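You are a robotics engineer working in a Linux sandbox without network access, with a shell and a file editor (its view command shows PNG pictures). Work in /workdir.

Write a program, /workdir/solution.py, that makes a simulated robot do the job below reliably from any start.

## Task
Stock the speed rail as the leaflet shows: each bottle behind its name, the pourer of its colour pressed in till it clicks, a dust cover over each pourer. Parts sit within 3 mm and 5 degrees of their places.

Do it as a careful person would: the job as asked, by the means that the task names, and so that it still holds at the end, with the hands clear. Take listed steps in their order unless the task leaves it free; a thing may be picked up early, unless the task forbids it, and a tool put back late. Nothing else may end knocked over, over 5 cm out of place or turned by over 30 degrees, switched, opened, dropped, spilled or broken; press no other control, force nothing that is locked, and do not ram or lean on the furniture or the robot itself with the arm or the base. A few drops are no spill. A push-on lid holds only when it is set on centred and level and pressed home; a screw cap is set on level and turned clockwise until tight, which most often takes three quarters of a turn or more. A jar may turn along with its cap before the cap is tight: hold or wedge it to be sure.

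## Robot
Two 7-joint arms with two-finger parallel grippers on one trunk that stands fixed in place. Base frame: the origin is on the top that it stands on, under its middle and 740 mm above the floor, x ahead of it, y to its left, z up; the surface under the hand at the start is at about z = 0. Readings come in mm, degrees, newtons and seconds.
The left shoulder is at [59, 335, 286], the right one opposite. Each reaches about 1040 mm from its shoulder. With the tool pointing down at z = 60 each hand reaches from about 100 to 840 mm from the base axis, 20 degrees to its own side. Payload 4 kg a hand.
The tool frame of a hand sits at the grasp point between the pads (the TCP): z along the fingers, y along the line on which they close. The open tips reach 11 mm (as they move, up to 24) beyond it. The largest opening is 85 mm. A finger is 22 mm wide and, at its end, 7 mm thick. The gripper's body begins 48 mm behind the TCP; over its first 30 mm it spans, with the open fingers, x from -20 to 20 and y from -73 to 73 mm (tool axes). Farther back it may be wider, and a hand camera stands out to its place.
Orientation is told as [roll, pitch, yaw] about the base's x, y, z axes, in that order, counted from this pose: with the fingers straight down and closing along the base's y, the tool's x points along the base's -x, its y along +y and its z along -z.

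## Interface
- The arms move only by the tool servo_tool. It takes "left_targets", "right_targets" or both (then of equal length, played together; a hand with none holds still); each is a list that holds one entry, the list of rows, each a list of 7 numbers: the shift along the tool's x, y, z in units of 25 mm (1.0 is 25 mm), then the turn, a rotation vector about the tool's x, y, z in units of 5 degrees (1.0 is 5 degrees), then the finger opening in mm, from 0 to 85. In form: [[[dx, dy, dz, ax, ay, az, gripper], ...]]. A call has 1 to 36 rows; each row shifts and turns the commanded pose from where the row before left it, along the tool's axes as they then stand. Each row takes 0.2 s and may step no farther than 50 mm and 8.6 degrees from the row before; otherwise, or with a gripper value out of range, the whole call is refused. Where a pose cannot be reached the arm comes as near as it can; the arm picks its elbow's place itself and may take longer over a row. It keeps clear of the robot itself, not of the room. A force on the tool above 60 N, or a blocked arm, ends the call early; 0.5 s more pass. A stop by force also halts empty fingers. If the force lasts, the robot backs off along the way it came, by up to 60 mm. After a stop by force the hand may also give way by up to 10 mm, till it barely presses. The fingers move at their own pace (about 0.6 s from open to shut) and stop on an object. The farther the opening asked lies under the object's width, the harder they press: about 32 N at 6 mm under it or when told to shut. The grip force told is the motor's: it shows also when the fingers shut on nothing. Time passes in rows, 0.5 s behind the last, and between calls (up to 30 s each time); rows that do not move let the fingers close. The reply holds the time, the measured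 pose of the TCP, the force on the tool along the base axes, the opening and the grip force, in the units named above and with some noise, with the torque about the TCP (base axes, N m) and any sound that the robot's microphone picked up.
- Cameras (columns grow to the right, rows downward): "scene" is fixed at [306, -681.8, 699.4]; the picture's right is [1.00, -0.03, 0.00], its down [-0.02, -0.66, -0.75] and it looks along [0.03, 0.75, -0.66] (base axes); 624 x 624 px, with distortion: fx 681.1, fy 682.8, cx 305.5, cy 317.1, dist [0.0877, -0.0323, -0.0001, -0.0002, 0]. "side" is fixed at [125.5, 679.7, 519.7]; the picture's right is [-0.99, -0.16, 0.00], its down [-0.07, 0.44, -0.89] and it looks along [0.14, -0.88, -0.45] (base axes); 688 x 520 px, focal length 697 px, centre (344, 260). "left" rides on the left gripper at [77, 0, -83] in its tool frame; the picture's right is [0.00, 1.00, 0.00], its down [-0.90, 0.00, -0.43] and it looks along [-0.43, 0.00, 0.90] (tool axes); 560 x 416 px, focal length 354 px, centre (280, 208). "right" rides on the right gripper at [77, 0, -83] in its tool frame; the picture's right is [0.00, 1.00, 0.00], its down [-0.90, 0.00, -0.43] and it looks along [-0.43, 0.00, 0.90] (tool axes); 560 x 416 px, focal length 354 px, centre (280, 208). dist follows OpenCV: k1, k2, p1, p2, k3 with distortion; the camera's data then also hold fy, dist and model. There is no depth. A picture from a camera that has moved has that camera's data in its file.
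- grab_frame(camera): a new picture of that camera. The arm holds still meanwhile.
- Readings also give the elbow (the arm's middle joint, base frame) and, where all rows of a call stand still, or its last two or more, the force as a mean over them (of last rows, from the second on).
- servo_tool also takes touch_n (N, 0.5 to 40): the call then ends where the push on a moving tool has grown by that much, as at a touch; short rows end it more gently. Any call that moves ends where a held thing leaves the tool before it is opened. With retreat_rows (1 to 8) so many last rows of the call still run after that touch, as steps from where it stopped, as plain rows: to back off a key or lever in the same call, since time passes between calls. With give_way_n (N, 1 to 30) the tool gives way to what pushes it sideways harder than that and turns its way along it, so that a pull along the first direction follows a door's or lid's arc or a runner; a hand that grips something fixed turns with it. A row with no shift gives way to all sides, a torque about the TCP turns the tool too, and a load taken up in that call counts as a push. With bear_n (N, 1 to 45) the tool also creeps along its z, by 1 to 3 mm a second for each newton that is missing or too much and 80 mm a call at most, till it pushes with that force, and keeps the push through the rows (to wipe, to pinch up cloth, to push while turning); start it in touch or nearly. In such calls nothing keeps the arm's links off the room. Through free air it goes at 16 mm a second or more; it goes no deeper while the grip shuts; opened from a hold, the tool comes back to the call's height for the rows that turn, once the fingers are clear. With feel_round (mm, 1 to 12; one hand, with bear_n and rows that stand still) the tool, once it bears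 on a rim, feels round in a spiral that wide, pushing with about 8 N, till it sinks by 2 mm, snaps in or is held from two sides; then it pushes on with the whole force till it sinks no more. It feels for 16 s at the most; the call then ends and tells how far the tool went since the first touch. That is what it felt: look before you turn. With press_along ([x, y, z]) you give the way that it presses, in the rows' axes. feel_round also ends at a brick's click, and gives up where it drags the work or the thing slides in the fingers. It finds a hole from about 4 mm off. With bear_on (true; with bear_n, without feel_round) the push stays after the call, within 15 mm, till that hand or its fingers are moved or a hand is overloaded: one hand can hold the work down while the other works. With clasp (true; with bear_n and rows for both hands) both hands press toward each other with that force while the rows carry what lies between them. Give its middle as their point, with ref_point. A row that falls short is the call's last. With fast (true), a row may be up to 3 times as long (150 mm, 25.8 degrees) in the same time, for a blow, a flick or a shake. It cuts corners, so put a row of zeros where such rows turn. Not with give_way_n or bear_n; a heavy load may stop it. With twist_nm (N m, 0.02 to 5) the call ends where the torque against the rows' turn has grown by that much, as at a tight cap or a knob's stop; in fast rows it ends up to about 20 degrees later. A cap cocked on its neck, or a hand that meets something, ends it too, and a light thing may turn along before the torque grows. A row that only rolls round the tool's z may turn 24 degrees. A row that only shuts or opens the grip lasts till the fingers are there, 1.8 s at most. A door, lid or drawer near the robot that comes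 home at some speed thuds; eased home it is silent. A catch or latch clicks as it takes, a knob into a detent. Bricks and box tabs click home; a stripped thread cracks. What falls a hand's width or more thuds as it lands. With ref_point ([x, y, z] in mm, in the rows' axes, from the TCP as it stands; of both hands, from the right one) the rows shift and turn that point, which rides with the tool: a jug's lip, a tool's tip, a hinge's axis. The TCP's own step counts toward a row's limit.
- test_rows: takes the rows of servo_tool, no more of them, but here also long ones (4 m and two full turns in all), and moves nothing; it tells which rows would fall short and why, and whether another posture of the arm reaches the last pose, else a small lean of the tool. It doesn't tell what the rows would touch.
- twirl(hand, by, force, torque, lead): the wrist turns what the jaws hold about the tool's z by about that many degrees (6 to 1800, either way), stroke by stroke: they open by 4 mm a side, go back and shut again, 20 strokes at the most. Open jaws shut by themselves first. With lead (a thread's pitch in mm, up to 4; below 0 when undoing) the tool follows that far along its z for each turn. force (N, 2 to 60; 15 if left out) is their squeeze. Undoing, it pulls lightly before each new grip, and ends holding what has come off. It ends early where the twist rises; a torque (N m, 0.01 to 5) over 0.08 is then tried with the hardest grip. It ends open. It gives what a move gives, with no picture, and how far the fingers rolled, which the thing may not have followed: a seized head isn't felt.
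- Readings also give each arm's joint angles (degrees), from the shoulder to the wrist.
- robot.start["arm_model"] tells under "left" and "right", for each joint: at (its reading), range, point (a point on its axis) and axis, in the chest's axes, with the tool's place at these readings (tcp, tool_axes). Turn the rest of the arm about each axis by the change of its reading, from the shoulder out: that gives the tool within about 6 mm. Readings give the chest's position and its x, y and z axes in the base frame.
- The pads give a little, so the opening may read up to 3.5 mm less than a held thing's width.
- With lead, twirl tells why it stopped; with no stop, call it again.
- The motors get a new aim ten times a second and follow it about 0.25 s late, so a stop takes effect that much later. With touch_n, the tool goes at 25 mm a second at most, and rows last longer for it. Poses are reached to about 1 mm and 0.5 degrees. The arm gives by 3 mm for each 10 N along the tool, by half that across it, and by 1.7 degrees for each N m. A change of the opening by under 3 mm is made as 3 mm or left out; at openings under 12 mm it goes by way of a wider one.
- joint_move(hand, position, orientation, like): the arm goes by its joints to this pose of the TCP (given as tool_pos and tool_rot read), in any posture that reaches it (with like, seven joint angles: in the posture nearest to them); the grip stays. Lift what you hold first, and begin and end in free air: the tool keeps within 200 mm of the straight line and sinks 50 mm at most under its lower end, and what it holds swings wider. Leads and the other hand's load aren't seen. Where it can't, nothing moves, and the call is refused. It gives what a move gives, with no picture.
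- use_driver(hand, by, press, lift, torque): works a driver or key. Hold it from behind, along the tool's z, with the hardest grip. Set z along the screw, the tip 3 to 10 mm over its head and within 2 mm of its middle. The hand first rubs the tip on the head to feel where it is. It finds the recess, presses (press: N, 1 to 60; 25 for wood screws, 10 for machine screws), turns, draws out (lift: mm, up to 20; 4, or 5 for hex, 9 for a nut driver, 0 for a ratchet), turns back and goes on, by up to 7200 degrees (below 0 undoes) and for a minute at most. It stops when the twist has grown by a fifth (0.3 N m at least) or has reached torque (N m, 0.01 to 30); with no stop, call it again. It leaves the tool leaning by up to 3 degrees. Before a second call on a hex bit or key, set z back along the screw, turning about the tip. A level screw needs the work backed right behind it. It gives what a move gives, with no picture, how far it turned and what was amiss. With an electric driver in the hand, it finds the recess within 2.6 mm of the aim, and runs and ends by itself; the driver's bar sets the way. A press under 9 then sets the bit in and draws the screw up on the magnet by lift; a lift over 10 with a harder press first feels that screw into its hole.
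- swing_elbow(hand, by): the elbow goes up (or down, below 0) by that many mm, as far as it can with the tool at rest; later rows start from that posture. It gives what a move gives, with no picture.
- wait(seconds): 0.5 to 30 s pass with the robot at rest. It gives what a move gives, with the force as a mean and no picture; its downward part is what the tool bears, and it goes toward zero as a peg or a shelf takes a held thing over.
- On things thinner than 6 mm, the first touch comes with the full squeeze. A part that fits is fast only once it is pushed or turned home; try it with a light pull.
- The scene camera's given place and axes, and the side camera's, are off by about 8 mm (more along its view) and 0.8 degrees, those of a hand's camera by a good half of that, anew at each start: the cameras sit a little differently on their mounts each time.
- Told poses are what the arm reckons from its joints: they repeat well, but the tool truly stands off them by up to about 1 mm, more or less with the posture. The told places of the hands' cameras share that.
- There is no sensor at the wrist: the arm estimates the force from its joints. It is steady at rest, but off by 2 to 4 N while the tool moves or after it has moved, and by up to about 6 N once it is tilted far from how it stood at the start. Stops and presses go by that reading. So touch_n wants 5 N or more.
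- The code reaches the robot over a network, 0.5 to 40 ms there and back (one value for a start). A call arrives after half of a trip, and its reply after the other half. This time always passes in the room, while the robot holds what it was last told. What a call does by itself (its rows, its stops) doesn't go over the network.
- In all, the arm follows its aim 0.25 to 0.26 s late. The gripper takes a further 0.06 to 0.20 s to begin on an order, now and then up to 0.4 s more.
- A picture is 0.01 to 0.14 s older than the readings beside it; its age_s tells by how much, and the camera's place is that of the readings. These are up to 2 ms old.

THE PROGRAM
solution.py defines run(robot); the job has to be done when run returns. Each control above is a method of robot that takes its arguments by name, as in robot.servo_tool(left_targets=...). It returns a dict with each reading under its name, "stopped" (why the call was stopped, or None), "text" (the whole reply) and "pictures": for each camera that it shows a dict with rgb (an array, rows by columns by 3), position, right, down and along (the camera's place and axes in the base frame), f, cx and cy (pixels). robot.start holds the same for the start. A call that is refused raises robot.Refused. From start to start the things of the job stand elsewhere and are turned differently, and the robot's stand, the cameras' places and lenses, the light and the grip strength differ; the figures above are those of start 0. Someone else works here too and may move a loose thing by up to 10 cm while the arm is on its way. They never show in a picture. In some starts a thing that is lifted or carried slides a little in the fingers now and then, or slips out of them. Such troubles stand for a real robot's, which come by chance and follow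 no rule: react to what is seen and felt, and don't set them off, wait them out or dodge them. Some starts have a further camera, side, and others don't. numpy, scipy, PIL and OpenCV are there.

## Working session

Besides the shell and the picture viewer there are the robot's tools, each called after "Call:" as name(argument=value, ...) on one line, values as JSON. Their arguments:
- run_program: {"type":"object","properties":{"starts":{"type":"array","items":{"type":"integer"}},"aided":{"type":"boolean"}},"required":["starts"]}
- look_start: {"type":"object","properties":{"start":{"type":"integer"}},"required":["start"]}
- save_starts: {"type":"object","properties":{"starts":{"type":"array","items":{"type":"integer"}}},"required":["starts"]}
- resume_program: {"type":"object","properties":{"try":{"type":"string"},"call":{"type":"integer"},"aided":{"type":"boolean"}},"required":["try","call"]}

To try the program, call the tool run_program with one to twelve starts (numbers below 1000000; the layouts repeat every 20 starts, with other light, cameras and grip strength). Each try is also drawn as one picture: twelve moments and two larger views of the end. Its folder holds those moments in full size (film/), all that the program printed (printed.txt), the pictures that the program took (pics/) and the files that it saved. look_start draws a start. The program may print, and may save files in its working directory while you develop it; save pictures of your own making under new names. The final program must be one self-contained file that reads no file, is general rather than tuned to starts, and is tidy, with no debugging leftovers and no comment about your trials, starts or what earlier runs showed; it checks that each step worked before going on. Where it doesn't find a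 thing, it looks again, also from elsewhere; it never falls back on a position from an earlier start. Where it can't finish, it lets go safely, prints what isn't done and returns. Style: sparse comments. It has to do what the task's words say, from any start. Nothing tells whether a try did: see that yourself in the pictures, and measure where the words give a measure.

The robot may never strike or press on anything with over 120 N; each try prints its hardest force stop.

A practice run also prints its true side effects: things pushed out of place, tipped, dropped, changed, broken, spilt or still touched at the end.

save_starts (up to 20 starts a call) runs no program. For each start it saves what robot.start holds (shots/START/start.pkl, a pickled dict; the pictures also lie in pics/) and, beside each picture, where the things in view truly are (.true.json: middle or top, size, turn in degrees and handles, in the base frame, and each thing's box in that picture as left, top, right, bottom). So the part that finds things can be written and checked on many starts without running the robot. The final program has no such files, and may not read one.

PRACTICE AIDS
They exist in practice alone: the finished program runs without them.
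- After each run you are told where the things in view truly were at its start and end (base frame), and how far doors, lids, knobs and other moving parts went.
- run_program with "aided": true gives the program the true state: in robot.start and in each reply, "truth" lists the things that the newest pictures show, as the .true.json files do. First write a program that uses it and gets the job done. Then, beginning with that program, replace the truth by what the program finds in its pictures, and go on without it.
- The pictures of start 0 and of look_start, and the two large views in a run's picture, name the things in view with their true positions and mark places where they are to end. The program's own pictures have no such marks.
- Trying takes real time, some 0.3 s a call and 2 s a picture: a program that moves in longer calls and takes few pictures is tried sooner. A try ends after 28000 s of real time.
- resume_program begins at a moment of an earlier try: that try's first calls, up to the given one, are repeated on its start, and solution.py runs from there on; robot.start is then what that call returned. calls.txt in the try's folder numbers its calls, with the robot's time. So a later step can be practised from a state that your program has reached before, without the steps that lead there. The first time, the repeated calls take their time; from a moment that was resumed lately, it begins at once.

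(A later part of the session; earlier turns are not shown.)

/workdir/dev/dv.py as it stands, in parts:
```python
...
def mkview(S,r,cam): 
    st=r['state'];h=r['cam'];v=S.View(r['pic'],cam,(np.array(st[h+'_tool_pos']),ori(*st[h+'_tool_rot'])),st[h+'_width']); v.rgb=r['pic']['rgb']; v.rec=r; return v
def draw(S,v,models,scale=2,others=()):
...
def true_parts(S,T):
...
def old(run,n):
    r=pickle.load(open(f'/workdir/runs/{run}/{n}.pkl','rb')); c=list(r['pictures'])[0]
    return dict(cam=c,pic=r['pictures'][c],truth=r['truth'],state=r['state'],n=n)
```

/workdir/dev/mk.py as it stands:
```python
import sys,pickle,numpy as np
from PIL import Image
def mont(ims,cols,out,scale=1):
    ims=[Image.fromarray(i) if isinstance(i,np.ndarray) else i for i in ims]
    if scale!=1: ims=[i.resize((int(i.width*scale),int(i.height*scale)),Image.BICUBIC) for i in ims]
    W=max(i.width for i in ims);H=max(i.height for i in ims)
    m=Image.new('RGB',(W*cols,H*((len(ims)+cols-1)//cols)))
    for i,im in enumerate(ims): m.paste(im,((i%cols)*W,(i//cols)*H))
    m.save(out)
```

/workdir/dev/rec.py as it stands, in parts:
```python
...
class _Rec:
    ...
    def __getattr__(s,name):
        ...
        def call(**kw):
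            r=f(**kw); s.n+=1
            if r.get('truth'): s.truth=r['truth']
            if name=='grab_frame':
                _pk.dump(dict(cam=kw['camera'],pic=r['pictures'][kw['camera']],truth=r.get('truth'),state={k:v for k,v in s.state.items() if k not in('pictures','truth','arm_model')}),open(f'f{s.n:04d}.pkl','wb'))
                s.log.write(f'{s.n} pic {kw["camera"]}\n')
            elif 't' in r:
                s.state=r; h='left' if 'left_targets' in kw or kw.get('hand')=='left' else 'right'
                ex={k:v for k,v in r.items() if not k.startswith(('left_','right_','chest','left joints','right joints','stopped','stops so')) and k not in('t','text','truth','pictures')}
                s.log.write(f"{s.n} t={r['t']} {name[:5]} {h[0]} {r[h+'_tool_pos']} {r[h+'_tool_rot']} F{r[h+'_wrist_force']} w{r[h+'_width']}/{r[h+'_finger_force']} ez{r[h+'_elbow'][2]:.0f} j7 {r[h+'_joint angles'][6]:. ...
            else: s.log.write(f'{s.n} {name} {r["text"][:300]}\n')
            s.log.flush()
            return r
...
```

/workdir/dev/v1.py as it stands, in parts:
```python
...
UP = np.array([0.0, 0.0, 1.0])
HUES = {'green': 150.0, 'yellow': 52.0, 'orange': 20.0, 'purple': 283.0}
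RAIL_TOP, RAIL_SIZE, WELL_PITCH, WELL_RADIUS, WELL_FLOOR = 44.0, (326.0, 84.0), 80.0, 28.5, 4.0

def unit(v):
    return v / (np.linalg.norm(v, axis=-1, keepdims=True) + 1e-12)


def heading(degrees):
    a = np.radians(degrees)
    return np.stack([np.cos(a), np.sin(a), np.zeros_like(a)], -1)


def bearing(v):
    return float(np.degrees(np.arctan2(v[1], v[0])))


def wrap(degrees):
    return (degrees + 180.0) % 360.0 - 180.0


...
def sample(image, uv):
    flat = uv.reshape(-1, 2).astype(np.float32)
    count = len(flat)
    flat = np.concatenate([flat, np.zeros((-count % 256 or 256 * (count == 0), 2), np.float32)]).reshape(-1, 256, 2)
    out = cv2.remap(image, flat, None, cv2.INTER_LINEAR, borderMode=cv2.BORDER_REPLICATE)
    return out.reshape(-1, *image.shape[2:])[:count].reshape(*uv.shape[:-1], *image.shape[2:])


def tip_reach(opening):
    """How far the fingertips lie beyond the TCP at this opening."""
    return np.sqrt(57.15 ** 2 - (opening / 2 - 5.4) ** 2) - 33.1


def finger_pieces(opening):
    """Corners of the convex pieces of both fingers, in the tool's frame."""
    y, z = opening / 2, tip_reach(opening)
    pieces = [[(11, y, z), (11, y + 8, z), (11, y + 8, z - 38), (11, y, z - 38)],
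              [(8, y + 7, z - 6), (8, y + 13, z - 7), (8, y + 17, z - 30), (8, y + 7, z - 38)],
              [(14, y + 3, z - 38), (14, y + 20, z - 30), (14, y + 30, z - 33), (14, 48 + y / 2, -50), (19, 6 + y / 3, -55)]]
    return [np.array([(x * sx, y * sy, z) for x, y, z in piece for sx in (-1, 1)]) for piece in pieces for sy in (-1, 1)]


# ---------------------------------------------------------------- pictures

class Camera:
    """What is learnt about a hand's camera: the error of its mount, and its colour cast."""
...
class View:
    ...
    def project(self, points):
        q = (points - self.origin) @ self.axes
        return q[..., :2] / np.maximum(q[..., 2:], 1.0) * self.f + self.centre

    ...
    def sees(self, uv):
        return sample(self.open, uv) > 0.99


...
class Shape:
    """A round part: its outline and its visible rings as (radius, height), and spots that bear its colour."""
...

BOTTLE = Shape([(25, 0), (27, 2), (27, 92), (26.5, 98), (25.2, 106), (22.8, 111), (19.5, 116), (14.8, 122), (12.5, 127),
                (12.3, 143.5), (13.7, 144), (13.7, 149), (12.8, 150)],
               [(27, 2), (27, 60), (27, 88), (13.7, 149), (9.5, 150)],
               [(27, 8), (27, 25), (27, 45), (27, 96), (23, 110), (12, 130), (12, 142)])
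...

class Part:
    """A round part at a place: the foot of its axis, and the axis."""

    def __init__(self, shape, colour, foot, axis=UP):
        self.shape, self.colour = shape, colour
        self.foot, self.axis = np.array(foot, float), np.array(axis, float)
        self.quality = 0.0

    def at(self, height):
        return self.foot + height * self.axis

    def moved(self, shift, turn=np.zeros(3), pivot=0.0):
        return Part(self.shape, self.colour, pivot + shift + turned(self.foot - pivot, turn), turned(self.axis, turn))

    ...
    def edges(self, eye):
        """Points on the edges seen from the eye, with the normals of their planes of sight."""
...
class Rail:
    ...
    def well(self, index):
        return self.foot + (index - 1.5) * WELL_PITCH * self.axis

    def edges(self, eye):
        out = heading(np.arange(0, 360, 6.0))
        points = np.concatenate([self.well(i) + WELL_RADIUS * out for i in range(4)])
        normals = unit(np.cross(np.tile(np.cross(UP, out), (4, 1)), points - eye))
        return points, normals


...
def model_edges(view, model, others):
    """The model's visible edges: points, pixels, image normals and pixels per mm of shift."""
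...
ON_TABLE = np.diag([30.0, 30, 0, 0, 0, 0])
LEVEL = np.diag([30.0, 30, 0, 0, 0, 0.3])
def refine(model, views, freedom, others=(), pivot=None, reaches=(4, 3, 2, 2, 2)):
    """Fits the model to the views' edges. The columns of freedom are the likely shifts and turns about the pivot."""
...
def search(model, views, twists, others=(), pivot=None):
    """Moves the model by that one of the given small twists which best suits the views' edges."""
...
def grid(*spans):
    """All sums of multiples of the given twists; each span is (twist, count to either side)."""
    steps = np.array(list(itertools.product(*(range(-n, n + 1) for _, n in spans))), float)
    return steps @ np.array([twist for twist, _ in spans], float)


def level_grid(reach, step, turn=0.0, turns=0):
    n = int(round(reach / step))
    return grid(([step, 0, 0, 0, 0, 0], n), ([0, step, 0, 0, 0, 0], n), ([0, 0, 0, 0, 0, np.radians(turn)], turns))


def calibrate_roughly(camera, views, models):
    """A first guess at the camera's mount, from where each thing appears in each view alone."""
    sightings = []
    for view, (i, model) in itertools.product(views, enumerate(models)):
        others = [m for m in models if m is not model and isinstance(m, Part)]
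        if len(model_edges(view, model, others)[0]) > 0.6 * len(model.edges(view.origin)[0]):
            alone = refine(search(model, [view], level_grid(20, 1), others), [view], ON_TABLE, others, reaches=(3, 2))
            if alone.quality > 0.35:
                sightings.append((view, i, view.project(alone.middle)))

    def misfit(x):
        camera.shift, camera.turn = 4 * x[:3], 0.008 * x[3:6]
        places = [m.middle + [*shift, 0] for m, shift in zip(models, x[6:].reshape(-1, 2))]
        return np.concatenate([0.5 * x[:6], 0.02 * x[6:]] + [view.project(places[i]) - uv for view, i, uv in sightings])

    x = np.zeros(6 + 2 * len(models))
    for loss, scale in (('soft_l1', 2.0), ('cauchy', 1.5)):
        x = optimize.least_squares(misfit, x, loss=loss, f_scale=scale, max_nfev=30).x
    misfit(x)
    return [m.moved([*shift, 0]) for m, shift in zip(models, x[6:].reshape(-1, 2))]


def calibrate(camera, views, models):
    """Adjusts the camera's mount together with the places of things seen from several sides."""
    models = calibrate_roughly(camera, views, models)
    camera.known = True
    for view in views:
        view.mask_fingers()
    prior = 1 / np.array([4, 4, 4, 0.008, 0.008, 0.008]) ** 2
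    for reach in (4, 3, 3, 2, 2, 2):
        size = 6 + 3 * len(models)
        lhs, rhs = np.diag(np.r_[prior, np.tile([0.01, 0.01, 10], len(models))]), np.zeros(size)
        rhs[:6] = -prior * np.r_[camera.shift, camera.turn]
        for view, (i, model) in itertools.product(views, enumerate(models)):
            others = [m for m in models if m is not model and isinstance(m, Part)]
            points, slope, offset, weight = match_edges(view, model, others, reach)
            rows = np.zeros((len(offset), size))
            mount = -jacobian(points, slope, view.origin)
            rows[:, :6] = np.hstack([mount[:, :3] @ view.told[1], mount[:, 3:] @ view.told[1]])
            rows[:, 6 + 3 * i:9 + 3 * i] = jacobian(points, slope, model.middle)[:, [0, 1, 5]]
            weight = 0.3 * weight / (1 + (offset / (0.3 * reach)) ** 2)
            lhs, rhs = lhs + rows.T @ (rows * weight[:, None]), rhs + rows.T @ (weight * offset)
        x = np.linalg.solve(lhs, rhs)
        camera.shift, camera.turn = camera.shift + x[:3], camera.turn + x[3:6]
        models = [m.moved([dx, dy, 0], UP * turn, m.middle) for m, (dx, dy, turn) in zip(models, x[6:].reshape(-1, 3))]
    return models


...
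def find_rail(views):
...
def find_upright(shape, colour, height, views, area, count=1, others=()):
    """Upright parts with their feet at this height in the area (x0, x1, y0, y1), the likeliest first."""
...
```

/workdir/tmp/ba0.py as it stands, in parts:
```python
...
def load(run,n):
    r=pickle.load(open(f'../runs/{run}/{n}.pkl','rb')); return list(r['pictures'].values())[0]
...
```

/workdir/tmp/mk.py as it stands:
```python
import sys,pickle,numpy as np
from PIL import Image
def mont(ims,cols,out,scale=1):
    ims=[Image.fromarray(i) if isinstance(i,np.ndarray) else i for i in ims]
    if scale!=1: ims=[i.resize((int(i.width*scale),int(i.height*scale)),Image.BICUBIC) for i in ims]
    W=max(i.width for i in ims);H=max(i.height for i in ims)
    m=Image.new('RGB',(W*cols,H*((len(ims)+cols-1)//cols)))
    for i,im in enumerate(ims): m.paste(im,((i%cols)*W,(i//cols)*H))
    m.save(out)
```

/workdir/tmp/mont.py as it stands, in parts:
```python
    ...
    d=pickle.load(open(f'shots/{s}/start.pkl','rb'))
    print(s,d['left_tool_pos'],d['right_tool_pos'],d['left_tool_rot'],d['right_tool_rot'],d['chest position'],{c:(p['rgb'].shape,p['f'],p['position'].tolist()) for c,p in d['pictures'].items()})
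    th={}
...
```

View /workdir/dev/o.png

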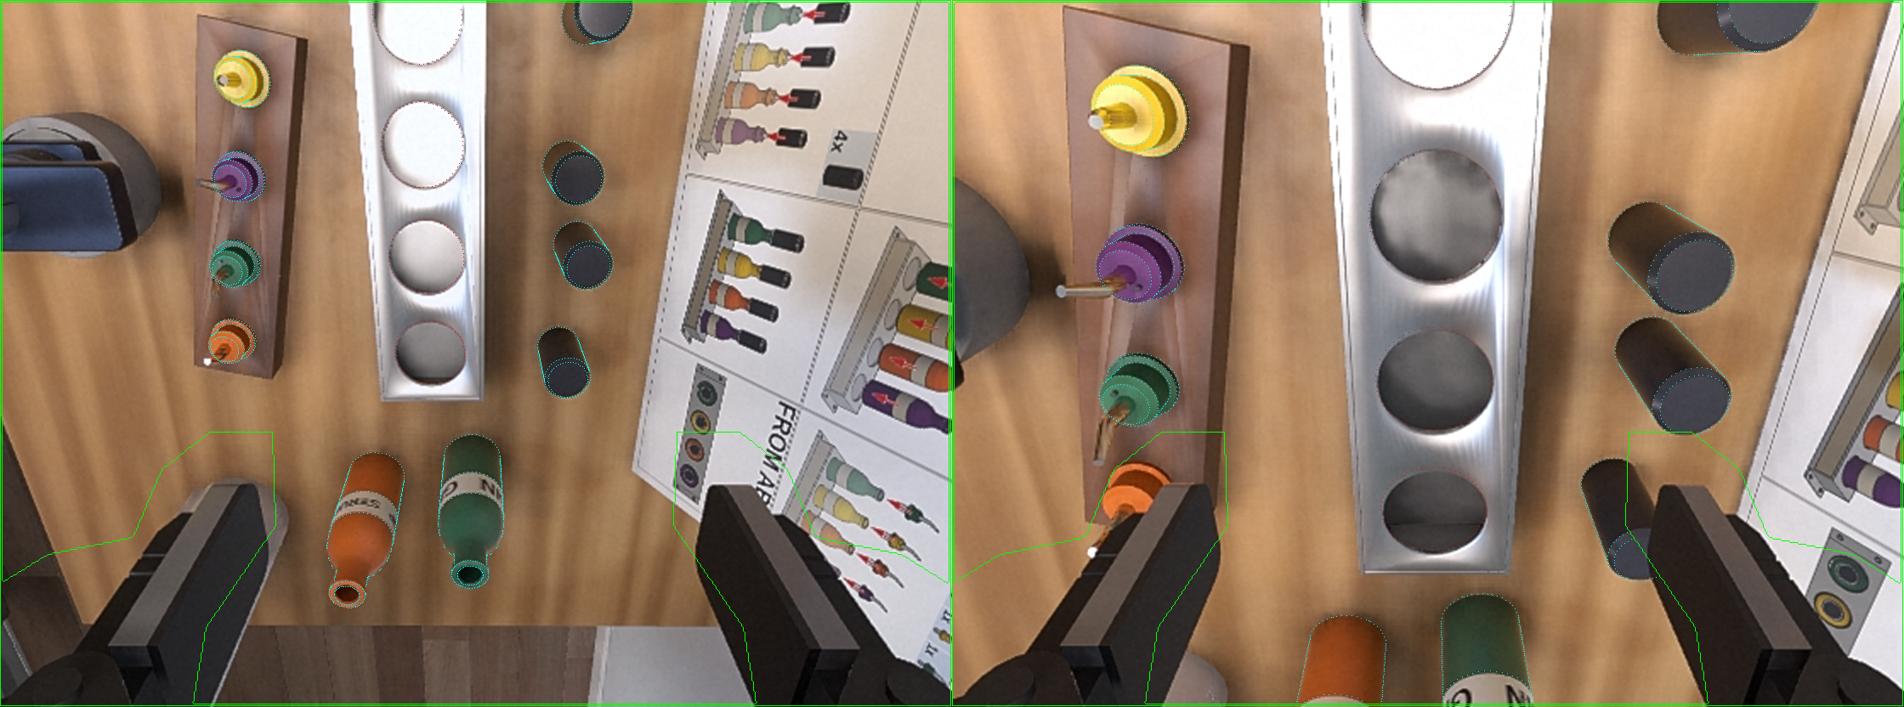

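```bash
cd /workdir/dev; sed -i 's/pivot=0.0)/pivot=np.zeros(3))/' v1.py; python3 t2.py
```

```text
[2.79 1.04 1.92] [-2.29 -4.53  1.74] [-0.52 -1.  ] [309.27 -61.04  44.  ] [0.75 1.   0.66 0.72 0.57 0.87 0.57 0.66 0.83 0.74 0.69 0.66 0.82] 3.0
[3.51 0.12 2.03] [ 1.89 -1.59 -3.07] [-2.11 -1.2 ] [307.95  88.54  44.  ] [0.91 0.85 0.89 0.9  0.85 0.89 0.75 0.84 0.74 0.89 0.81 0.82 0.87] 3.6
[ 1.53 -3.59 -1.56] [ 1.23  8.66 -0.31] [0.94 0.96] [310.98  90.42  44.  ] [0.74 0.64 0.79 0.79 0.57 0.8  0.59 0.72 0.63 0.81 0.8  0.76 0.8 ] 3.3
[-4.15  2.34 -8.14] [ 1.65 -1.16  1.59] [0.97 0.98] [260.85  -9.16  44.  ] [0.86 0.71 0.85 0.86 0.72 0.89 0.69 0.76 0.75 0.84 0.82 0.82 0.85] 2.9
[-0.89 -2.32 -0.74] [ 3.99 -5.57  1.27] [-0.06 -0.99] [260.31 -11.11  44.  ] [0.91 0.73 0.76 0.98 0.73 0.81 0.77 0.94 0.74 0.85 0.86 0.78 0.83] 3.6
[-2.88  1.59  0.68] [ 7.87 -4.25 -2.59] [ 0.22 -1.25] [ 359.96 -111.57   44.  ] [0.86 0.   0.8  0.86 0.75 0.85 0.64 0.71 0.5  0.85 0.8  0.81 0.87] 2.9
[-1.33  4.4  -2.84] [4.76 2.77 0.09] [0.79 0.78] [ 360.93 -109.7    44.  ] [0.84 0.82 0.76 0.83 0.74 0.86 0.77 0.82 0.77 0.83 0.82 0.79 0.87] 3.4
[0.08 4.14 0.04] [-3.35 -0.71 -1.2 ] [-0.84 -0.73] [359.32 -60.99  44.  ] [0.86 0.85 0.8  0.88 0.71 0.77 0.77 0.68 0.71 0.91 0.78 0.82 0.92] 4.9
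b0 [290.4  207.73   0.  ] 0.7370998
b1 [290.44 208.     0.  ] 0.6725759
b2 [290.7  208.07   0.  ] 0.5761604
p0 (array([224.97, -46.69,  30.  ]), np.float32(0.63))
p1 (array([225.02, -46.58,  30.  ]), np.float32(0.67))
p2 (array([225.34, -46.64,  30.  ]), np.float32(0.6))
B ring 13.7 149.0 1447 [0.25 0.  ] w 0.98 in 0.79
B ring 27.0 2.0 2292 [-0.25  0.19] w 0.97 in 0.82
B ring 27.0 60.0 1606 [0.48 1.53] w 1.0 in 0.86
B ring 27.0 88.0 1206 [-0.15 -0.43] w 1.0 in 0.84
B ring 9.5 150.0 1458 [-0.7  -1.08] w 0.98 in 0.72
B side 000 734 [-0.34  0.  ] w 0.96 in 0.64
B side 008 994 [-0.21  0.  ] w 0.96 in 0.64
B side 016 796 [-0.23  0.  ] w 0.98 in 0.7
B side 024 739 [-0.28  0.  ] w 0.99 in 0.75
B side 032 857 [-0.26  0.  ] w 0.96 in 0.77
B side 040 679 [-0.24  0.  ] w 0.93 in 0.65
B side 048 614 [-0.22  0.  ] w 0.94 in 0.63
B side 056 664 [0.23 0.  ] w 0.98 in 0.74
B side 064 503 [0.35 0.  ] w 0.97 in 0.67
B side 072 475 [0.03 0.  ] w 0.97 in 0.42
B side 080 545 [-0.53  0.  ] w 0.99 in 0.68
B side 088 428 [-0.43  0.  ] w 1.0 in 0.78
B side 096 404 [-0.56  0.  ] w 1.0 in 0.81
B side 104 377 [-1.01  0.  ] w 0.96 in 0.77
B side 112 113 [-0.82  0.  ] w 0.9 in 0.58
B side 120 70 [-0.01  0.  ] w 1.0 in 0.69
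B side 128 350 [0.02 0.  ] w 0.96 in 0.78
B side 136 52 [0.43 0.  ] w 0.98 in 0.9
B side 144 205 [0.17 0.  ] w 0.99 in 0.8
C ring 15.5 64.0 4976 [-0.09  0.24] w 0.83 in 0.6
C ring 18.0 0.0 3078 [-0.27  0.3 ] w 0.96 in 0.84
C ring 18.0 61.0 4823 [-0.22 -0.5 ] w 0.96 in 0.81
C side 000 1192 [-0.65  0.  ] w 0.88 in 0.7
C side 008 1405 [-0.67  0.  ] w 0.86 in 0.67
C side 016 1150 [-0.6  0. ] w 0.88 in 0.66
C side 024 1145 [-0.55  0.  ] w 0.9 in 0.65
C side 032 1349 [-0.54  0.  ] w 0.93 in 0.64
C side 040 1102 [-0.59  0.  ] w 0.96 in 0.7
C side 048 1096 [-0.46  0.  ] w 0.98 in 0.78
C side 056 983 [-0.33  0.  ] w 1.0 in 0.81
P ring 11.0 21.0 7007 [ 0.09 -0.05] w 0.8 in 0.67
P ring 14.0 18.0 7053 [ 0.11 -0.54] w 0.95 in 0.83
P ring 14.0 3.01 3856 [-0.18  0.68] w 0.98 in 0.93
P ring 17.5 0.0 3981 [0.02 2.39] w 0.99 in 0.84
P ring 17.5 3.0 5368 [0.12 0.13] w 1.0 in 0.94
P side 000 1509 [-0.01  0.  ] w 0.95 in 0.9
P side 008 1784 [0.02 0.  ] w 0.9 in 0.68
P side 016 315 [0.09 0.  ] w 0.92 in 0.79
pitch 9278 [ 0.22 -0.77] w 0.94 in 0.78
rail 9278 [-0.19 -0.49] w 0.94 in 0.79
```

```bash
cd /workdir/dev; cat > t3.py <<'E'
from dv import *; import v1 as S
cam=S.Camera(); V=[mkview(S,old('003_start0',f'c{i}'),cam) for i in range(8)]
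M=S.calibrate(cam,V,[S.find_rail(V[:2])]+true_parts(S,V[0].rec['truth']))
def crop(v,ms,c,h=55,sc=4):
    im=draw(S,v,ms,sc); u=v.project(c).astype(int); a=(u-h)*sc
    im2=cv2.resize(v.rgb,None,fx=sc,fy=sc,interpolation=cv2.INTER_CUBIC)
    return [x[max(a[1],0):a[1]+2*h*sc,max(a[0],0):a[0]+2*h*sc] for x in (im,im2)]
ims=[]
v=mkview(S,old('003_start0','p1'),cam); ms=[S.refine(q,[v],S.ON_TABLE) for q in M[1:] if q.shape is S.POURER]
ims+=crop(v,ms,ms[0].middle)
v=mkview(S,old('004_start0','b1'),cam); m=S.refine([q for q in M[1:] if q.shape is S.BOTTLE and q.colour=='yellow'][0],[v],S.ON_TABLE)
ims+=crop(v,[m],m.at(140))
v=mkview(S,old('004_start0','c0'),cam); m=S.refine(S.Part(S.COVER,'black',[453,99,0]),[v],S.ON_TABLE); print(m.foot)
ims+=crop(v,[m],m.at(50))
ims+=[cv2.resize(draw(S,mkview(S,old('004_start0',n),cam),[],1),None,fx=.78,fy=.78) for n in ('b1','p0')]
mont(ims,4,'o.png')
E
python3 t3.py
```

```text
[453.08  98.05   0.  ]
```

View /workdir/dev/o.png

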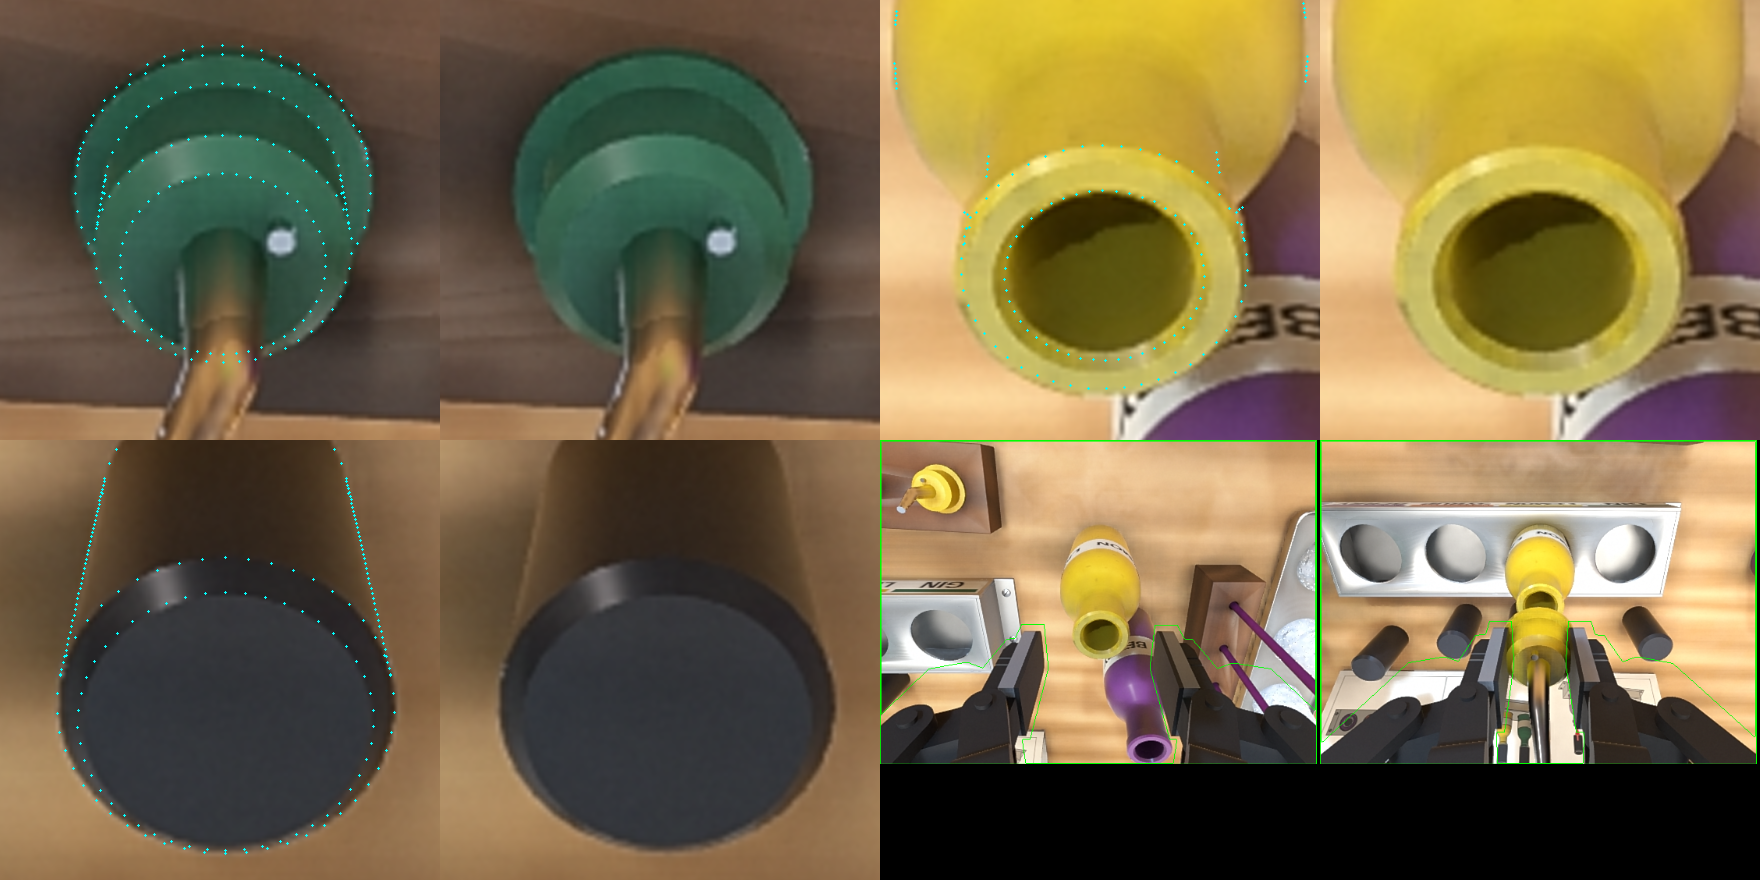

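```bash
cd /workdir/dev; python3 - <<'E'
s=open('v1.py').read()
a=s.index("BOTTLE = Shape"); b=s.index("class Part:")
s=s[:a]+'''BOTTLE = Shape([(25, 0), (26.8, 2), (26.8, 90), (26.1, 98), (24.3, 106), (22, 111), (18.8, 116), (14.6, 122), (12.5, 127),
                (12.4, 143.5), (13.9, 144), (13.9, 149), (12.8, 150)],
               [(26.8, 2), (27.1, 60.5), (27.1, 88), (13.9, 149), (8.8, 149)],
               [(27, 8), (27, 25), (27, 45), (27, 96), (23, 110), (12, 130), (12, 142)])
POURER = Shape([(17.5, 0), (17.5, 3), (14, 3.01), (14, 17.7), (11, 21)],
               [(17.5, 3), (14, 3.3), (14, 17.7), (11, 21)],
               [(17, 2), (14, 8), (14, 16)])
COVER = Shape([(17.7, 0), (17.7, 60.7), (15.4, 64)], [(17.7, 0), (17.7, 60.7), (15.4, 64)],
              [(18, 4), (18, 22), (18, 40), (18, 60)])
WELL = Shape([(WELL_RADIUS, -0.01), (WELL_RADIUS, 0)], [(WELL_RADIUS, 0)], [])


'''+s[b:]
s=s.replace("(14, y + 3, z - 38), (14, y + 20, z - 30), (14, y + 30, z - 33), (14, 48 + y / 2, -50), (19, 6 + y / 3, -55)","(14, y + 3, z - 38), (14, y + 20, z - 38), (12, y + 26, z - 44), (14, 42 + y / 2, -58), (19, 12 + y / 2, -55)")
s=s.replace("80.0, 28.5, 4.0","80.0, 28.4, 4.0")
s=s.replace('''    sightings = []
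    for view, (i, model) in itertools.product(views, enumerate(models)):
        others = [m for m in models if m is not model and isinstance(m, Part)]
        if len(model_edges(view, model, others)[0]) > 0.6 * len(model.edges(view.origin)[0]):
            alone = refine(search(model, [view], level_grid(20, 1), others), [view], ON_TABLE, others, reaches=(3, 2))
''','''    sightings = []
    for view, (i, model) in itertools.product(views, enumerate(models)):
        if len(model_edges(view, model, ())[0]) > 0.7 * len(model.edges(view.origin)[0]):
            alone = refine(search(model, [view], level_grid(20, 1)), [view], ON_TABLE, reaches=(3, 2))
''')
s=s.replace('''    misfit(x)
    return [m.moved([*shift, 0]) for m, shift in zip(models, x[6:].reshape(-1, 2))]
''','''    misfit(x)
''')
s=s.replace('''    models = calibrate_roughly(camera, views, models)
    camera.known = True''','''    camera.known = True''')
open('v1.py','w').write(s)
E
cat > m1.py <<'E'


def read_names(rail, views):
    """The colours of the bars over the rail's names, from left to right, or None."""
    along, height = np.meshgrid(np.arange(-28, 29, 2.0), np.arange(24, 43, 0.5))
    evidence = np.zeros((4, 4))
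    for view, i in itertools.product(views, range(4)):
        front = rail.well(i) * [1, 1, 0] - rail.back * RAIL_SIZE[1] / 2
        if unit(front - view.origin) @ rail.back > 0.15:
            uv = view.project(front + along[..., None] * rail.axis + height[..., None] * UP)
            for k, colour in enumerate(HUES):
                hue, sat, _ = np.moveaxis(sample(view.hsv, uv) * view.sees(uv)[..., None], -1, 0)
                bar = np.clip(sat - 0.2, 0, 1) * (abs(wrap(hue - HUES[colour])) < (13 if colour in ('yellow', 'orange') else 55))
                evidence[i, k] += bar.mean(1).max()
    ranked = sorted(((evidence[range(4), order].sum(), order) for order in itertools.permutations(range(4))), reverse=True)
    note('names', evidence.round(2).tolist())
    return [list(HUES)[k] for k in ranked[0][1]] if ranked[0][0] > ranked[1][0] + 0.1 else None


def note(*words):
    print(*words)


# ---------------------------------------------------------------- arms

TOOL_DOWN = np.diag([-1.0, 1.0, -1.0])
UPPER_ARM, FOREARM, WRIST_TO_TCP = 420.8, 314.3, 309.5


def orientation(angles):
    return Rotation.from_euler('xyz', angles, degrees=True).as_matrix() @ TOOL_DOWN


class Trouble(Exception):
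    """A step did not work."""


class Arm:
    """A hand, steered by position and [roll, pitch, yaw]; yaw counts whole turns as the wrist does."""

    def __init__(self, robot, side):
        self.robot, self.side, self.sign = robot, side, 1 if side == 'left' else -1
        model = robot.start['arm_model'][side]
        self.shoulder = np.array([*model['point'][0][:2], model['point'][1][2]]) + robot.start['chest position']
        self.camera, self.reply, self.grip, self.heard = Camera(), robot.start, 85.0, ''
        self.aim, self.angles = self.position, np.array(self.reply[side + '_tool_rot'], float)
        self.rail = None

    def reading(self, name):
        return np.array(self.reply[f'{self.side}_{name}'], float)

    @property
    def position(self):
        return self.reading('tool_pos')

    @property
    def axes(self):
        return orientation(self.reading('tool_rot'))

    @property
    def width(self):
        return float(self.reading('width'))

    def resync(self):
        self.aim = self.position
        self.angles = self.angles + wrap(self.reading('tool_rot') - self.angles)

    def servo(self, rows, **options):
        self.reply = self.robot.servo_tool(**{self.side + '_targets': [np.array(rows, float).tolist()]}, **options)
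        self.heard += str(self.reply.get('heard', ''))
        return self.reply['stopped']

    def go(self, *poses, grip=None, step=45.0, **options):
        """Moves through the poses, each (position, angles); returns why it stopped short, or None."""
        self.grip = self.grip if grip is None else grip
        rows, (p, a) = [], (self.aim, self.angles)
        for q, b in poses:
            q, b = np.array(q, float), np.array(a if b is None else b, float)
            spin = np.linalg.norm(q - p) < 0.01 and not a[:2].any() and not b[:2].any()
            n = int(max(1, np.ceil(np.linalg.norm(q - p) / step), np.ceil(abs(b - a).sum() / (16 if spin else 8))))
            for i in range(n):
                now, then = orientation(a + (b - a) * i / n), orientation(a + (b - a) * (i + 1) / n)
                turn = Rotation.from_matrix(now.T @ then).as_rotvec(degrees=True)
                rows.append([*(now.T @ (q - p) / n / 25), *(turn / 5), self.grip])
            p, a = q, b
        rows.append([0] * 6 + [self.grip])
        for k in range(0, len(rows), 36):
            stopped = self.servo(rows[k:k + 36], **options)
            stopped = stopped or next((key for key in self.reply if 'out of reach' in key), None)
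            if stopped:
                self.angles = a
                self.resync()
                return stopped
        self.aim, self.angles = p, a

    def move(self, *poses, **options):
        stopped = self.go(*poses, **options)
        if stopped:
            raise Trouble(f'the {self.side} hand was stopped: {stopped}')

    def fingers(self, opening):
        self.grip = opening
        self.servo([[0] * 6 + [opening]])

    def look(self):
        picture = self.robot.grab_frame(camera=self.side)['pictures'][self.side]
        return View(picture, self.camera, (self.position, self.axes), self.width)

    def posture(self, position, angles):
        """Joint angles for this pose with the elbow straight above the line from shoulder to wrist, or None."""
        axes = orientation(angles)
        reach = position - WRIST_TO_TCP * axes[:, 2] - self.shoulder
        d, way = np.linalg.norm(reach), bearing(reach)
        if not 265 < d < 725:
            return None
        lean = np.arccos(reach[2] / d) - np.arccos((UPPER_ARM ** 2 + d * d - FOREARM ** 2) / (2 * UPPER_ARM * d))
        forearm = unit(reach - UPPER_ARM * (np.sin(lean) * heading(way) + np.cos(lean) * UP))
        bend = np.degrees(np.arccos(forearm[2]) - lean)
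        hinge = unit(np.cross(forearm, axes[:, 2]))
        spin = -np.degrees(np.arctan2(hinge @ axes[:, 0], hinge @ axes[:, 1]))
        rough = self.sign * (angles[2] - way)
        return np.array([-self.sign * way, np.degrees(lean), 0, bend, 0, np.degrees(np.arccos(forearm @ axes[:, 2])),
                         180 - rough - wrap(self.sign * spin - rough)])

    def reaches(self, position, angles):
        joints = self.posture(position, angles)
        return joints is not None and joints[5] < 112 and -135 < joints[6] < 168

    @property
    def rest(self):
        return np.array([330.0, 480.0 * self.sign, 380.0]), np.array([0.0, 0.0, 90.0 * self.sign])

    def unwind(self):
        """Goes to its rest in the plain posture, whatever posture it is in."""
        self.go((np.r_[self.aim[:2], max(self.aim[2], 380)], None))
        position, angles = self.rest
        self.reply = self.robot.joint_move(hand=self.side, position=position.tolist(), orientation=angles.tolist(),
                                           like=self.posture(position, angles).tolist())
        self.angles = angles
        self.resync()


def hand_spheres(opening):
    """The hand as spheres (x, y, z, radius) in the tool's frame."""
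    y, z = opening / 2, tip_reach(opening)
    finger = [(x, y + 4, z - dz, 5) for x in (-7, 0, 7) for dz in (5, 14, 24)]
    finger += [(0, y + 11, z - 22, 9), (0, y + 13, z - 42, 14), (0, y / 2 + 30, -42, 18), (0, 50, -65, 22), (0, 18, -68, 22)]
    body = [(0, 0, -z, 46) for z in (105, 140, 175, 215, 260, 310)]
    body += [(84, 0, -95, 29), (55, 0, -110, 18), (45, 25, -170, 30), (45, -25, -170, 30), (-52, 0, -115, 30)]
    return np.array([(x, side * y, z, r) for x, y, z, r in finger for side in (-1, 1)] + body, float)


EXTENT = {BOTTLE: [(0, 112, 27), (112, 124, 21), (124, 150, 14)], POURER: [(-22, 0, 8), (0, 21, 17.5), (21, 60, 11)],
          COVER: [(0, 64, 18)]}


def cylinder_distance(points, foot, axis, low, high, radius):
    d = points - foot
    z = d @ axis
    r = np.sqrt(np.maximum((d * d).sum(-1) - z * z, 0)) - radius
    h = np.maximum(low - z, z - high)
    return np.hypot(np.maximum(r, 0), np.maximum(h, 0)) + np.minimum(np.maximum(r, h), 0)


def box_distance(points, middle, axis, size):
    q = abs((points - middle) @ np.array([axis, np.cross(UP, axis), UP]).T) - np.array(size) / 2
    return np.linalg.norm(np.maximum(q, 0), axis=-1) + np.minimum(q.max(-1), 0)


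def part_spheres(part):
    """Small spheres (x, y, z, radius) that cover the part's surface."""
    e1 = unit(np.cross(part.axis, [0.3, 0.9, 0.1]))
    around = [np.cos(t) * e1 + np.sin(t) * np.cross(part.axis, e1) for t in np.arange(8) * np.pi / 4]
    return np.array([(*(part.at(z) + (r - 3) * out), 3) for low, high, r in EXTENT[part.shape]
                     for z in np.linspace(low + 3, high - 3, int((high - low) / 30) + 2) for out in around])


# ---------------------------------------------------------------- the job

GRIP_HEIGHT = {BOTTLE: 148.0, POURER: 28.0, COVER: 56.0}
GRIP_WIDTH = {BOTTLE: 27.2, POURER: 27.5, COVER: 35.2}
BLOCK_TOP = 30.0
COUNTER = (40, 620, -580, 580)


class Job:
    def __init__(self, robot):
        self.robot = robot
        self.arms = [Arm(robot, 'left'), Arm(robot, 'right')]
        self.parts, self.names, self.rail, self.block, self.leaflet = {}, None, None, None, 700.0

    def clearance(self, spheres, skip=()):
        """The least gap between the spheres (last but one axis) and what is known to stand about."""
        p = spheres[..., :3]
        gaps = [p[..., 2], (self.leaflet - p[..., 0]) * 0.87 + p[..., 2] * 0.5,
                cylinder_distance(p, np.zeros(3), UP, 0, 135, 75), cylinder_distance(p, np.array([10.0, 0, 0]), unit(np.array([-0.3, 0, 1])), 0, 900, 25)]
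        gaps += [cylinder_distance(p, arm.shoulder, UP, low, high, r) for arm in self.arms for low, high, r in ((-290, -100, 48), (-100, 60, 62))]
        if self.rail:
            gaps.append(box_distance(p, self.rail.foot - UP * RAIL_TOP / 2, self.rail.axis, (*RAIL_SIZE, RAIL_TOP)))
        if self.block:
            gaps.append(box_distance(p, *self.block, (264, 66, BLOCK_TOP)))
        gaps += [cylinder_distance(p, part.foot, part.axis, *piece)
                 for key, part in self.parts.items() if key not in skip for piece in EXTENT[part.shape]]
        return (np.min(gaps, 0) - spheres[..., 3]).min(-1)

    def room(self, spheres, positions, angles, skip=()):
        """The clearance of spheres that ride on the tool, at each of the poses."""
        placed = np.asarray(positions)[..., None, :] + spheres[:, :3] @ np.swapaxes(orientation(angles), -1, -2)
        return self.clearance(np.concatenate([placed, np.broadcast_to(spheres[:, 3:], (*placed.shape[:-1], 1))], -1), skip)

    def travel(self, arm, position, angles, load=None, skip=(), grip=None, floor=0.0):
        """Goes up, across and down, just high enough to clear everything."""
        for other in self.arms:
            if other is not arm and np.linalg.norm(other.aim - other.rest[0]) > 20:
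                self.park(other)
        self.cross(arm, position, angles, load, skip, grip, floor)

    def cross(self, arm, position, angles, load=None, skip=(), grip=None, floor=0.0):
        position, angles = np.array(position, float), np.array(angles, float)
        spheres = hand_spheres(max(arm.width, grip or 0))
        spheres = spheres if load is None else np.vstack([spheres, load])
        share = np.linspace(0, 1, 40)[:, None]
        line, turns = arm.aim + share * (position - arm.aim), arm.angles + share * (angles - arm.angles)
        for z in np.arange(max(floor, min(arm.aim[2], position[2])), 430, 5):
            if self.room(spheres, np.c_[line[:, :2], np.maximum(line[:, 2], z)], turns, skip).min() > 12:
                break
        poses = [(np.r_[arm.aim[:2], z], None)] if z > arm.aim[2] + 1 else []
        poses.append((np.r_[position[:2], max(z, position[2])], angles))
        poses += [(position, None)] if z > position[2] else []
        arm.move(*poses, grip=grip)

    def park(self, arm):
        self.cross(arm, *arm.rest, floor=330)

    def others(self, *keys):
        return [part for key, part in self.parts.items() if key not in keys]

    def survey(self, arm):
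        s = arm.sign
        views = []
        for position, yaw in (([300, 0, 400], 90), ([400, 120 * s, 400], 180)):
            self.travel(arm, position, [0, 0, yaw * s], floor=380)
            views.append(arm.look())
        rail = find_rail(views)
        for offset, yaw in (([0, 40 * s, 0], 180), ([0, -30 * s, 0], 90), ([-85, 0, 0], 0)):
            self.travel(arm, rail.foot + offset + UP * 180, [0, 0, yaw * s])
            views.append(arm.look())
        calibrate_roughly(arm.camera, views, [Part(WELL, 'steel', rail.well(i)) for i in range(4)])
        rail = refine(search(rail, views, level_grid(12, 1, 0.5, 3)), views, LEVEL)
        rail, = calibrate(arm.camera, views, [rail])
        found = {}
        for colour in HUES:
            for shape, height in ((BOTTLE, 0.0), (POURER, BLOCK_TOP)):
                best = find_upright(shape, colour, height, views, COUNTER)
                note('found', colour, height, [(p.foot.round(1).tolist(), round(float(p.quality), 2)) for p in best[:2]])
                if best and best[0].quality > 0.45:
                    found[shape, colour] = best[0]
        covers = find_upright(COVER, 'black', 0.0, views, (120, 620, -580, 580), 5)
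        note('covers', [(p.foot.round(1).tolist(), round(float(p.quality), 2)) for p in covers[:6]])
        covers = [c for c in covers[:4] if c.quality > 0.45]
        models = calibrate(arm.camera, views, [rail, *found.values(), *covers])
        self.rail = arm.rail = models[0]
        note('camera', arm.camera.shift.round(1), (arm.camera.turn * 1000).round(1), 'rail', arm.rail.foot.round(1), round(bearing(arm.rail.axis), 2))
        for key, old in found.items():
            if key not in self.parts or old.quality > self.parts[key].quality:
                self.parts[key] = old
        for cover in covers:
            known = [p for k, p in self.parts.items() if k[0] is COVER]
            if all(np.linalg.norm(p.foot - cover.foot) > 25 for p in known):
                self.parts[COVER, len(known)] = cover
        self.names = self.names or read_names(arm.rail, views)

    def plan(self, key, seat, turn=None):
        """Chooses the hand and its angles for taking a part and for setting its foot at the seat."""
        part, options = self.parts[key], []
        shape = part.shape
        spheres = hand_spheres(GRIP_WIDTH[shape] + 22)
        take, put = part.at(GRIP_HEIGHT[shape]), seat + UP * GRIP_HEIGHT[shape]
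        for arm, pitch in itertools.product(self.arms, (0, -15, 15, -28, 28) if shape is BOTTLE else (0,)):
            def cost(position, yaw):
                angles = np.array([0, pitch, yaw], float)
                if not (arm.reaches(position, angles) and arm.reaches(position + UP * 70, angles)):
                    return np.inf
                gap = self.room(spheres[spheres[:, 2] < -10], position, angles, [key])
                return np.inf if gap < 0 else max(30 - gap, 0) + max(np.linalg.norm(position - arm.shoulder) - 560, 0) / 10
            for yaw in arm.sign * np.arange(-60, 331, 15.0):
                first = cost(take, yaw) + abs(pitch) + (10 * abs(np.cos(np.radians(yaw))) if shape is BOTTLE else abs(yaw) / 30)
                if first < np.inf:
                    for last in ([yaw, 0, 180 * arm.sign] if turn is None else yaw + turn + 360 * np.arange(-2, 3)):
                        busy = 0 if np.linalg.norm(arm.aim - arm.rest[0]) > 20 else 3
                        options.append((first + cost(put, last) + abs(last - yaw) / 40 + busy, arm.side, pitch, yaw, last))
        if not options or min(options)[0] == np.inf:
            raise Trouble('no hand reaches it')
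        _, side, pitch, yaw, last = min(options)
        note('plan', min(options))
        return self.arms[side == 'right'], np.array([0, pitch, yaw], float), np.array([0, pitch, last], float)

    def locate(self, arm, key, view):
        part = self.parts[key]
        x, y, z = part.foot
        found = find_upright(part.shape, part.colour, z, [view], (x - 130, x + 130, y - 130, y + 130), 2, self.others(key))
        found = [p for p in found if p.quality > 0.4 and all(o.shape is not p.shape or np.linalg.norm(o.foot - p.foot) > 20 for o in self.others(key))]
        note('locate', [(p.foot.round(1).tolist(), round(float(p.quality), 2)) for p in found[:3]])
        if found:
            self.parts[key] = found[0]
            return np.linalg.norm(found[0].foot - part.foot)

    def in_hand(self, arm, part, view):
        p, axes = arm.position, arm.axes
        x, y, z = axes.T
        twists = grid((np.r_[0.7 * x, 0, 0, 0], 8), (np.r_[0.8 * z, 0, 0, 0], 22), (np.r_[0, 0, 0, 0.02 * y], 6))
        freedom = np.array([np.r_[5 * x, 0, 0, 0], np.r_[0.3 * y, 0, 0, 0], np.r_[10 * z, 0, 0, 0], np.r_[0, 0, 0, 0.1 * y], np.r_[0, 0, 0, 0.003 * x]]).T
        return refine(search(part, [view], twists, pivot=p), [view], freedom, pivot=p)

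    def transfer(self, key, seat_of, hover):
        for attempt in range(4):
            arm, take, put = self.plan(key, seat_of(self.arms[0]))
            part = self.parts[key]
            shape = part.shape
            top = EXTENT[shape][-1][1]
            self.travel(arm, part.at(top + 45), take, grip=GRIP_WIDTH[shape] + 22, floor=200)
            moved = self.locate(arm, key, arm.look())
            if moved is None:
                self.travel(arm, part.at(top + 180), take, grip=85)
                self.locate(arm, key, arm.look())
            elif moved < 8:
                break
        else:
            raise Trouble('not found')
        part = self.parts[key]
        arm.move((part.at(top + 30), None))
        arm.move((part.at(GRIP_HEIGHT[shape]), None), step=10, touch_n=8)
        arm.fingers(0)
        held = self.in_hand(arm, part, arm.look())
        note('grasped', arm.width, (held.foot - part.foot).round(1), round(held.tilt, 1), round(float(held.quality), 2))
        local = Part(shape, part.colour, (held.foot - arm.position) @ arm.axes, held.axis @ arm.axes)
        seat = seat_of(arm)
        try:
            self.travel(arm, seat + UP * (GRIP_HEIGHT[shape] + hover), put, load=part_spheres(local), skip=[key])
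        except Trouble:
            arm.look()
            self.robot.wait(seconds=2)
            arm.look()
            self.robot.grab_frame(camera='scene')
            raise
        view = arm.look()
        expected = Part(shape, part.colour, arm.position + arm.axes @ local.foot, arm.axes @ local.axis)
        held = self.in_hand(arm, expected, view)
        note('carried', arm.width, (held.foot - expected.foot).round(1), round(held.tilt, 1), round(float(held.quality), 2))
        self.parts[key] = held
        return arm, view, held

    def stock_bottle(self, index):
        key = BOTTLE, self.names[index]
        seat_of = lambda arm: arm.rail.well(index) + UP * (WELL_FLOOR - RAIL_TOP)
        arm, view, held = self.transfer(key, seat_of, 62)
        rail = refine(arm.rail, [view], np.diag([2, 2, 0, 0, 0, 0.0]), self.others())
        note('rail now', (rail.foot - arm.rail.foot).round(1), round(float(rail.quality), 2))
        goal = arm.position + seat_of(arm) - held.foot
        arm.move((goal + UP * 48, None))
        stopped = arm.go((goal - UP * 6, None), step=10, touch_n=7)
        note('set', bool(stopped), (arm.position - goal).round(1))
        arm.fingers(50)
        arm.move((arm.aim + UP * 50, None))
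        self.parts[key] = Part(BOTTLE, key[1], seat_of(arm))
        self.locate(arm, key, arm.look())

    def press_pourer(self, index):
        key, below = (POURER, self.names[index]), (BOTTLE, self.names[index])
        arm, view, held = self.transfer(key, lambda arm: self.parts[below].at(150), 48)
        bottle = refine(self.parts[below], [view], ON_TABLE, self.others(below))
        note('bottle now', (bottle.foot - self.parts[below].foot).round(1), round(float(bottle.quality), 2))
        goal = arm.position + bottle.at(150) - held.foot
        arm.move((goal + UP * 30, None))
        arm.heard = ''
        stopped = arm.go((goal - UP * 4, None), step=8, touch_n=7)
        note('touch', bool(stopped), (arm.position - goal).round(1))
        stopped = arm.go((goal - UP * 20, None), step=2, touch_n=28)
        note('press', bool(stopped), (arm.position - goal).round(1), arm.heard)
        arm.fingers(46)
        arm.move((arm.position + UP * 75, None))
        self.parts[key] = Part(POURER, key[1], bottle.at(150))
        self.locate(arm, key, arm.look())

    def put_cover(self, index, key):
        below = POURER, self.names[index]
        arm, view, held = self.transfer(key, lambda arm: self.parts[below].at(3), 75)
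        pourer = refine(self.parts[below], [view], ON_TABLE, self.others(below))
        note('pourer now', (pourer.foot - self.parts[below].foot).round(1), round(float(pourer.quality), 2))
        goal = arm.position + pourer.at(3) - held.foot
        arm.move((goal + UP * 64, None))
        stopped = arm.go((goal - UP * 5, None), step=10, touch_n=6)
        note('touch', bool(stopped), (arm.position - goal).round(1))
        arm.fingers(56)
        arm.move((arm.position + UP * 55, None))
        self.parts[key] = Part(COVER, 'black', pourer.at(3))
        self.locate(arm, key, arm.look())

    def work(self):
        for arm in self.arms:
            arm.unwind()
        for arm in self.arms:
            self.survey(arm)
        note(self.names, len(self.parts))
        row = [self.parts[POURER, c].foot for c in HUES]
        self.block = np.mean(row, 0) * [1, 1, 0.5], np.linalg.svd(row - np.mean(row, 0))[2][0]
        self.leaflet = max(p.foot[0] for k, p in self.parts.items() if k[0] is COVER) + 25
        covers = sorted((k for k in self.parts if k[0] is COVER), key=lambda k: -self.parts[k].foot[1])
        steps = [(self.stock_bottle, i) for i in (0, 2, 1, 3)] + [(self.press_pourer, i) for i in range(4)] + [(self.put_cover, i, covers[i]) for i in range(4)]
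        for step, *args in steps:
            note('==', step.__name__, args[0], 'call', getattr(self.robot, 'n', 0))
            step(*args)
        for arm in self.arms:
            self.park(arm)


def run(robot):
    try:
        Job(robot).work()
    except Trouble as trouble:
        print('Not done:', trouble)
E
cat v1.py m1.py > S.py; python3 - <<'E'
import S,pickle,numpy as np
class R: start=pickle.load(open('../shots/4/start.pkl','rb'))
for side,p,a in (('left',[257,19,219],[0,0,180]),('left',[300,0,400],[0,0,90]),('right',[300,0,400],[0,0,-90]),('right',[376,-13,315],[0,0,0]),('left',[300,0,400],[0,20,90]),('left',[300,0,400],[0,-20,290])):
    print(S.Arm(R,side).posture(np.array(p,float),np.array(a,float)).round(0))
E
cat S.py rec.py > ../solution.py
```

```text
[ 58.  14.   0. 108.   0.  58. -58.]
[54. 13.  0. 75.  0. 92. 36.]
[54. 13.  0. 75.  0. 92. 36.]
[ 45.  19.   0.  82.   0.  79. 135.]
[43.  2.  0. 91.  0. 74. 49.]
[  49.   -1.    0.   94.    0.   69. -157.]
```

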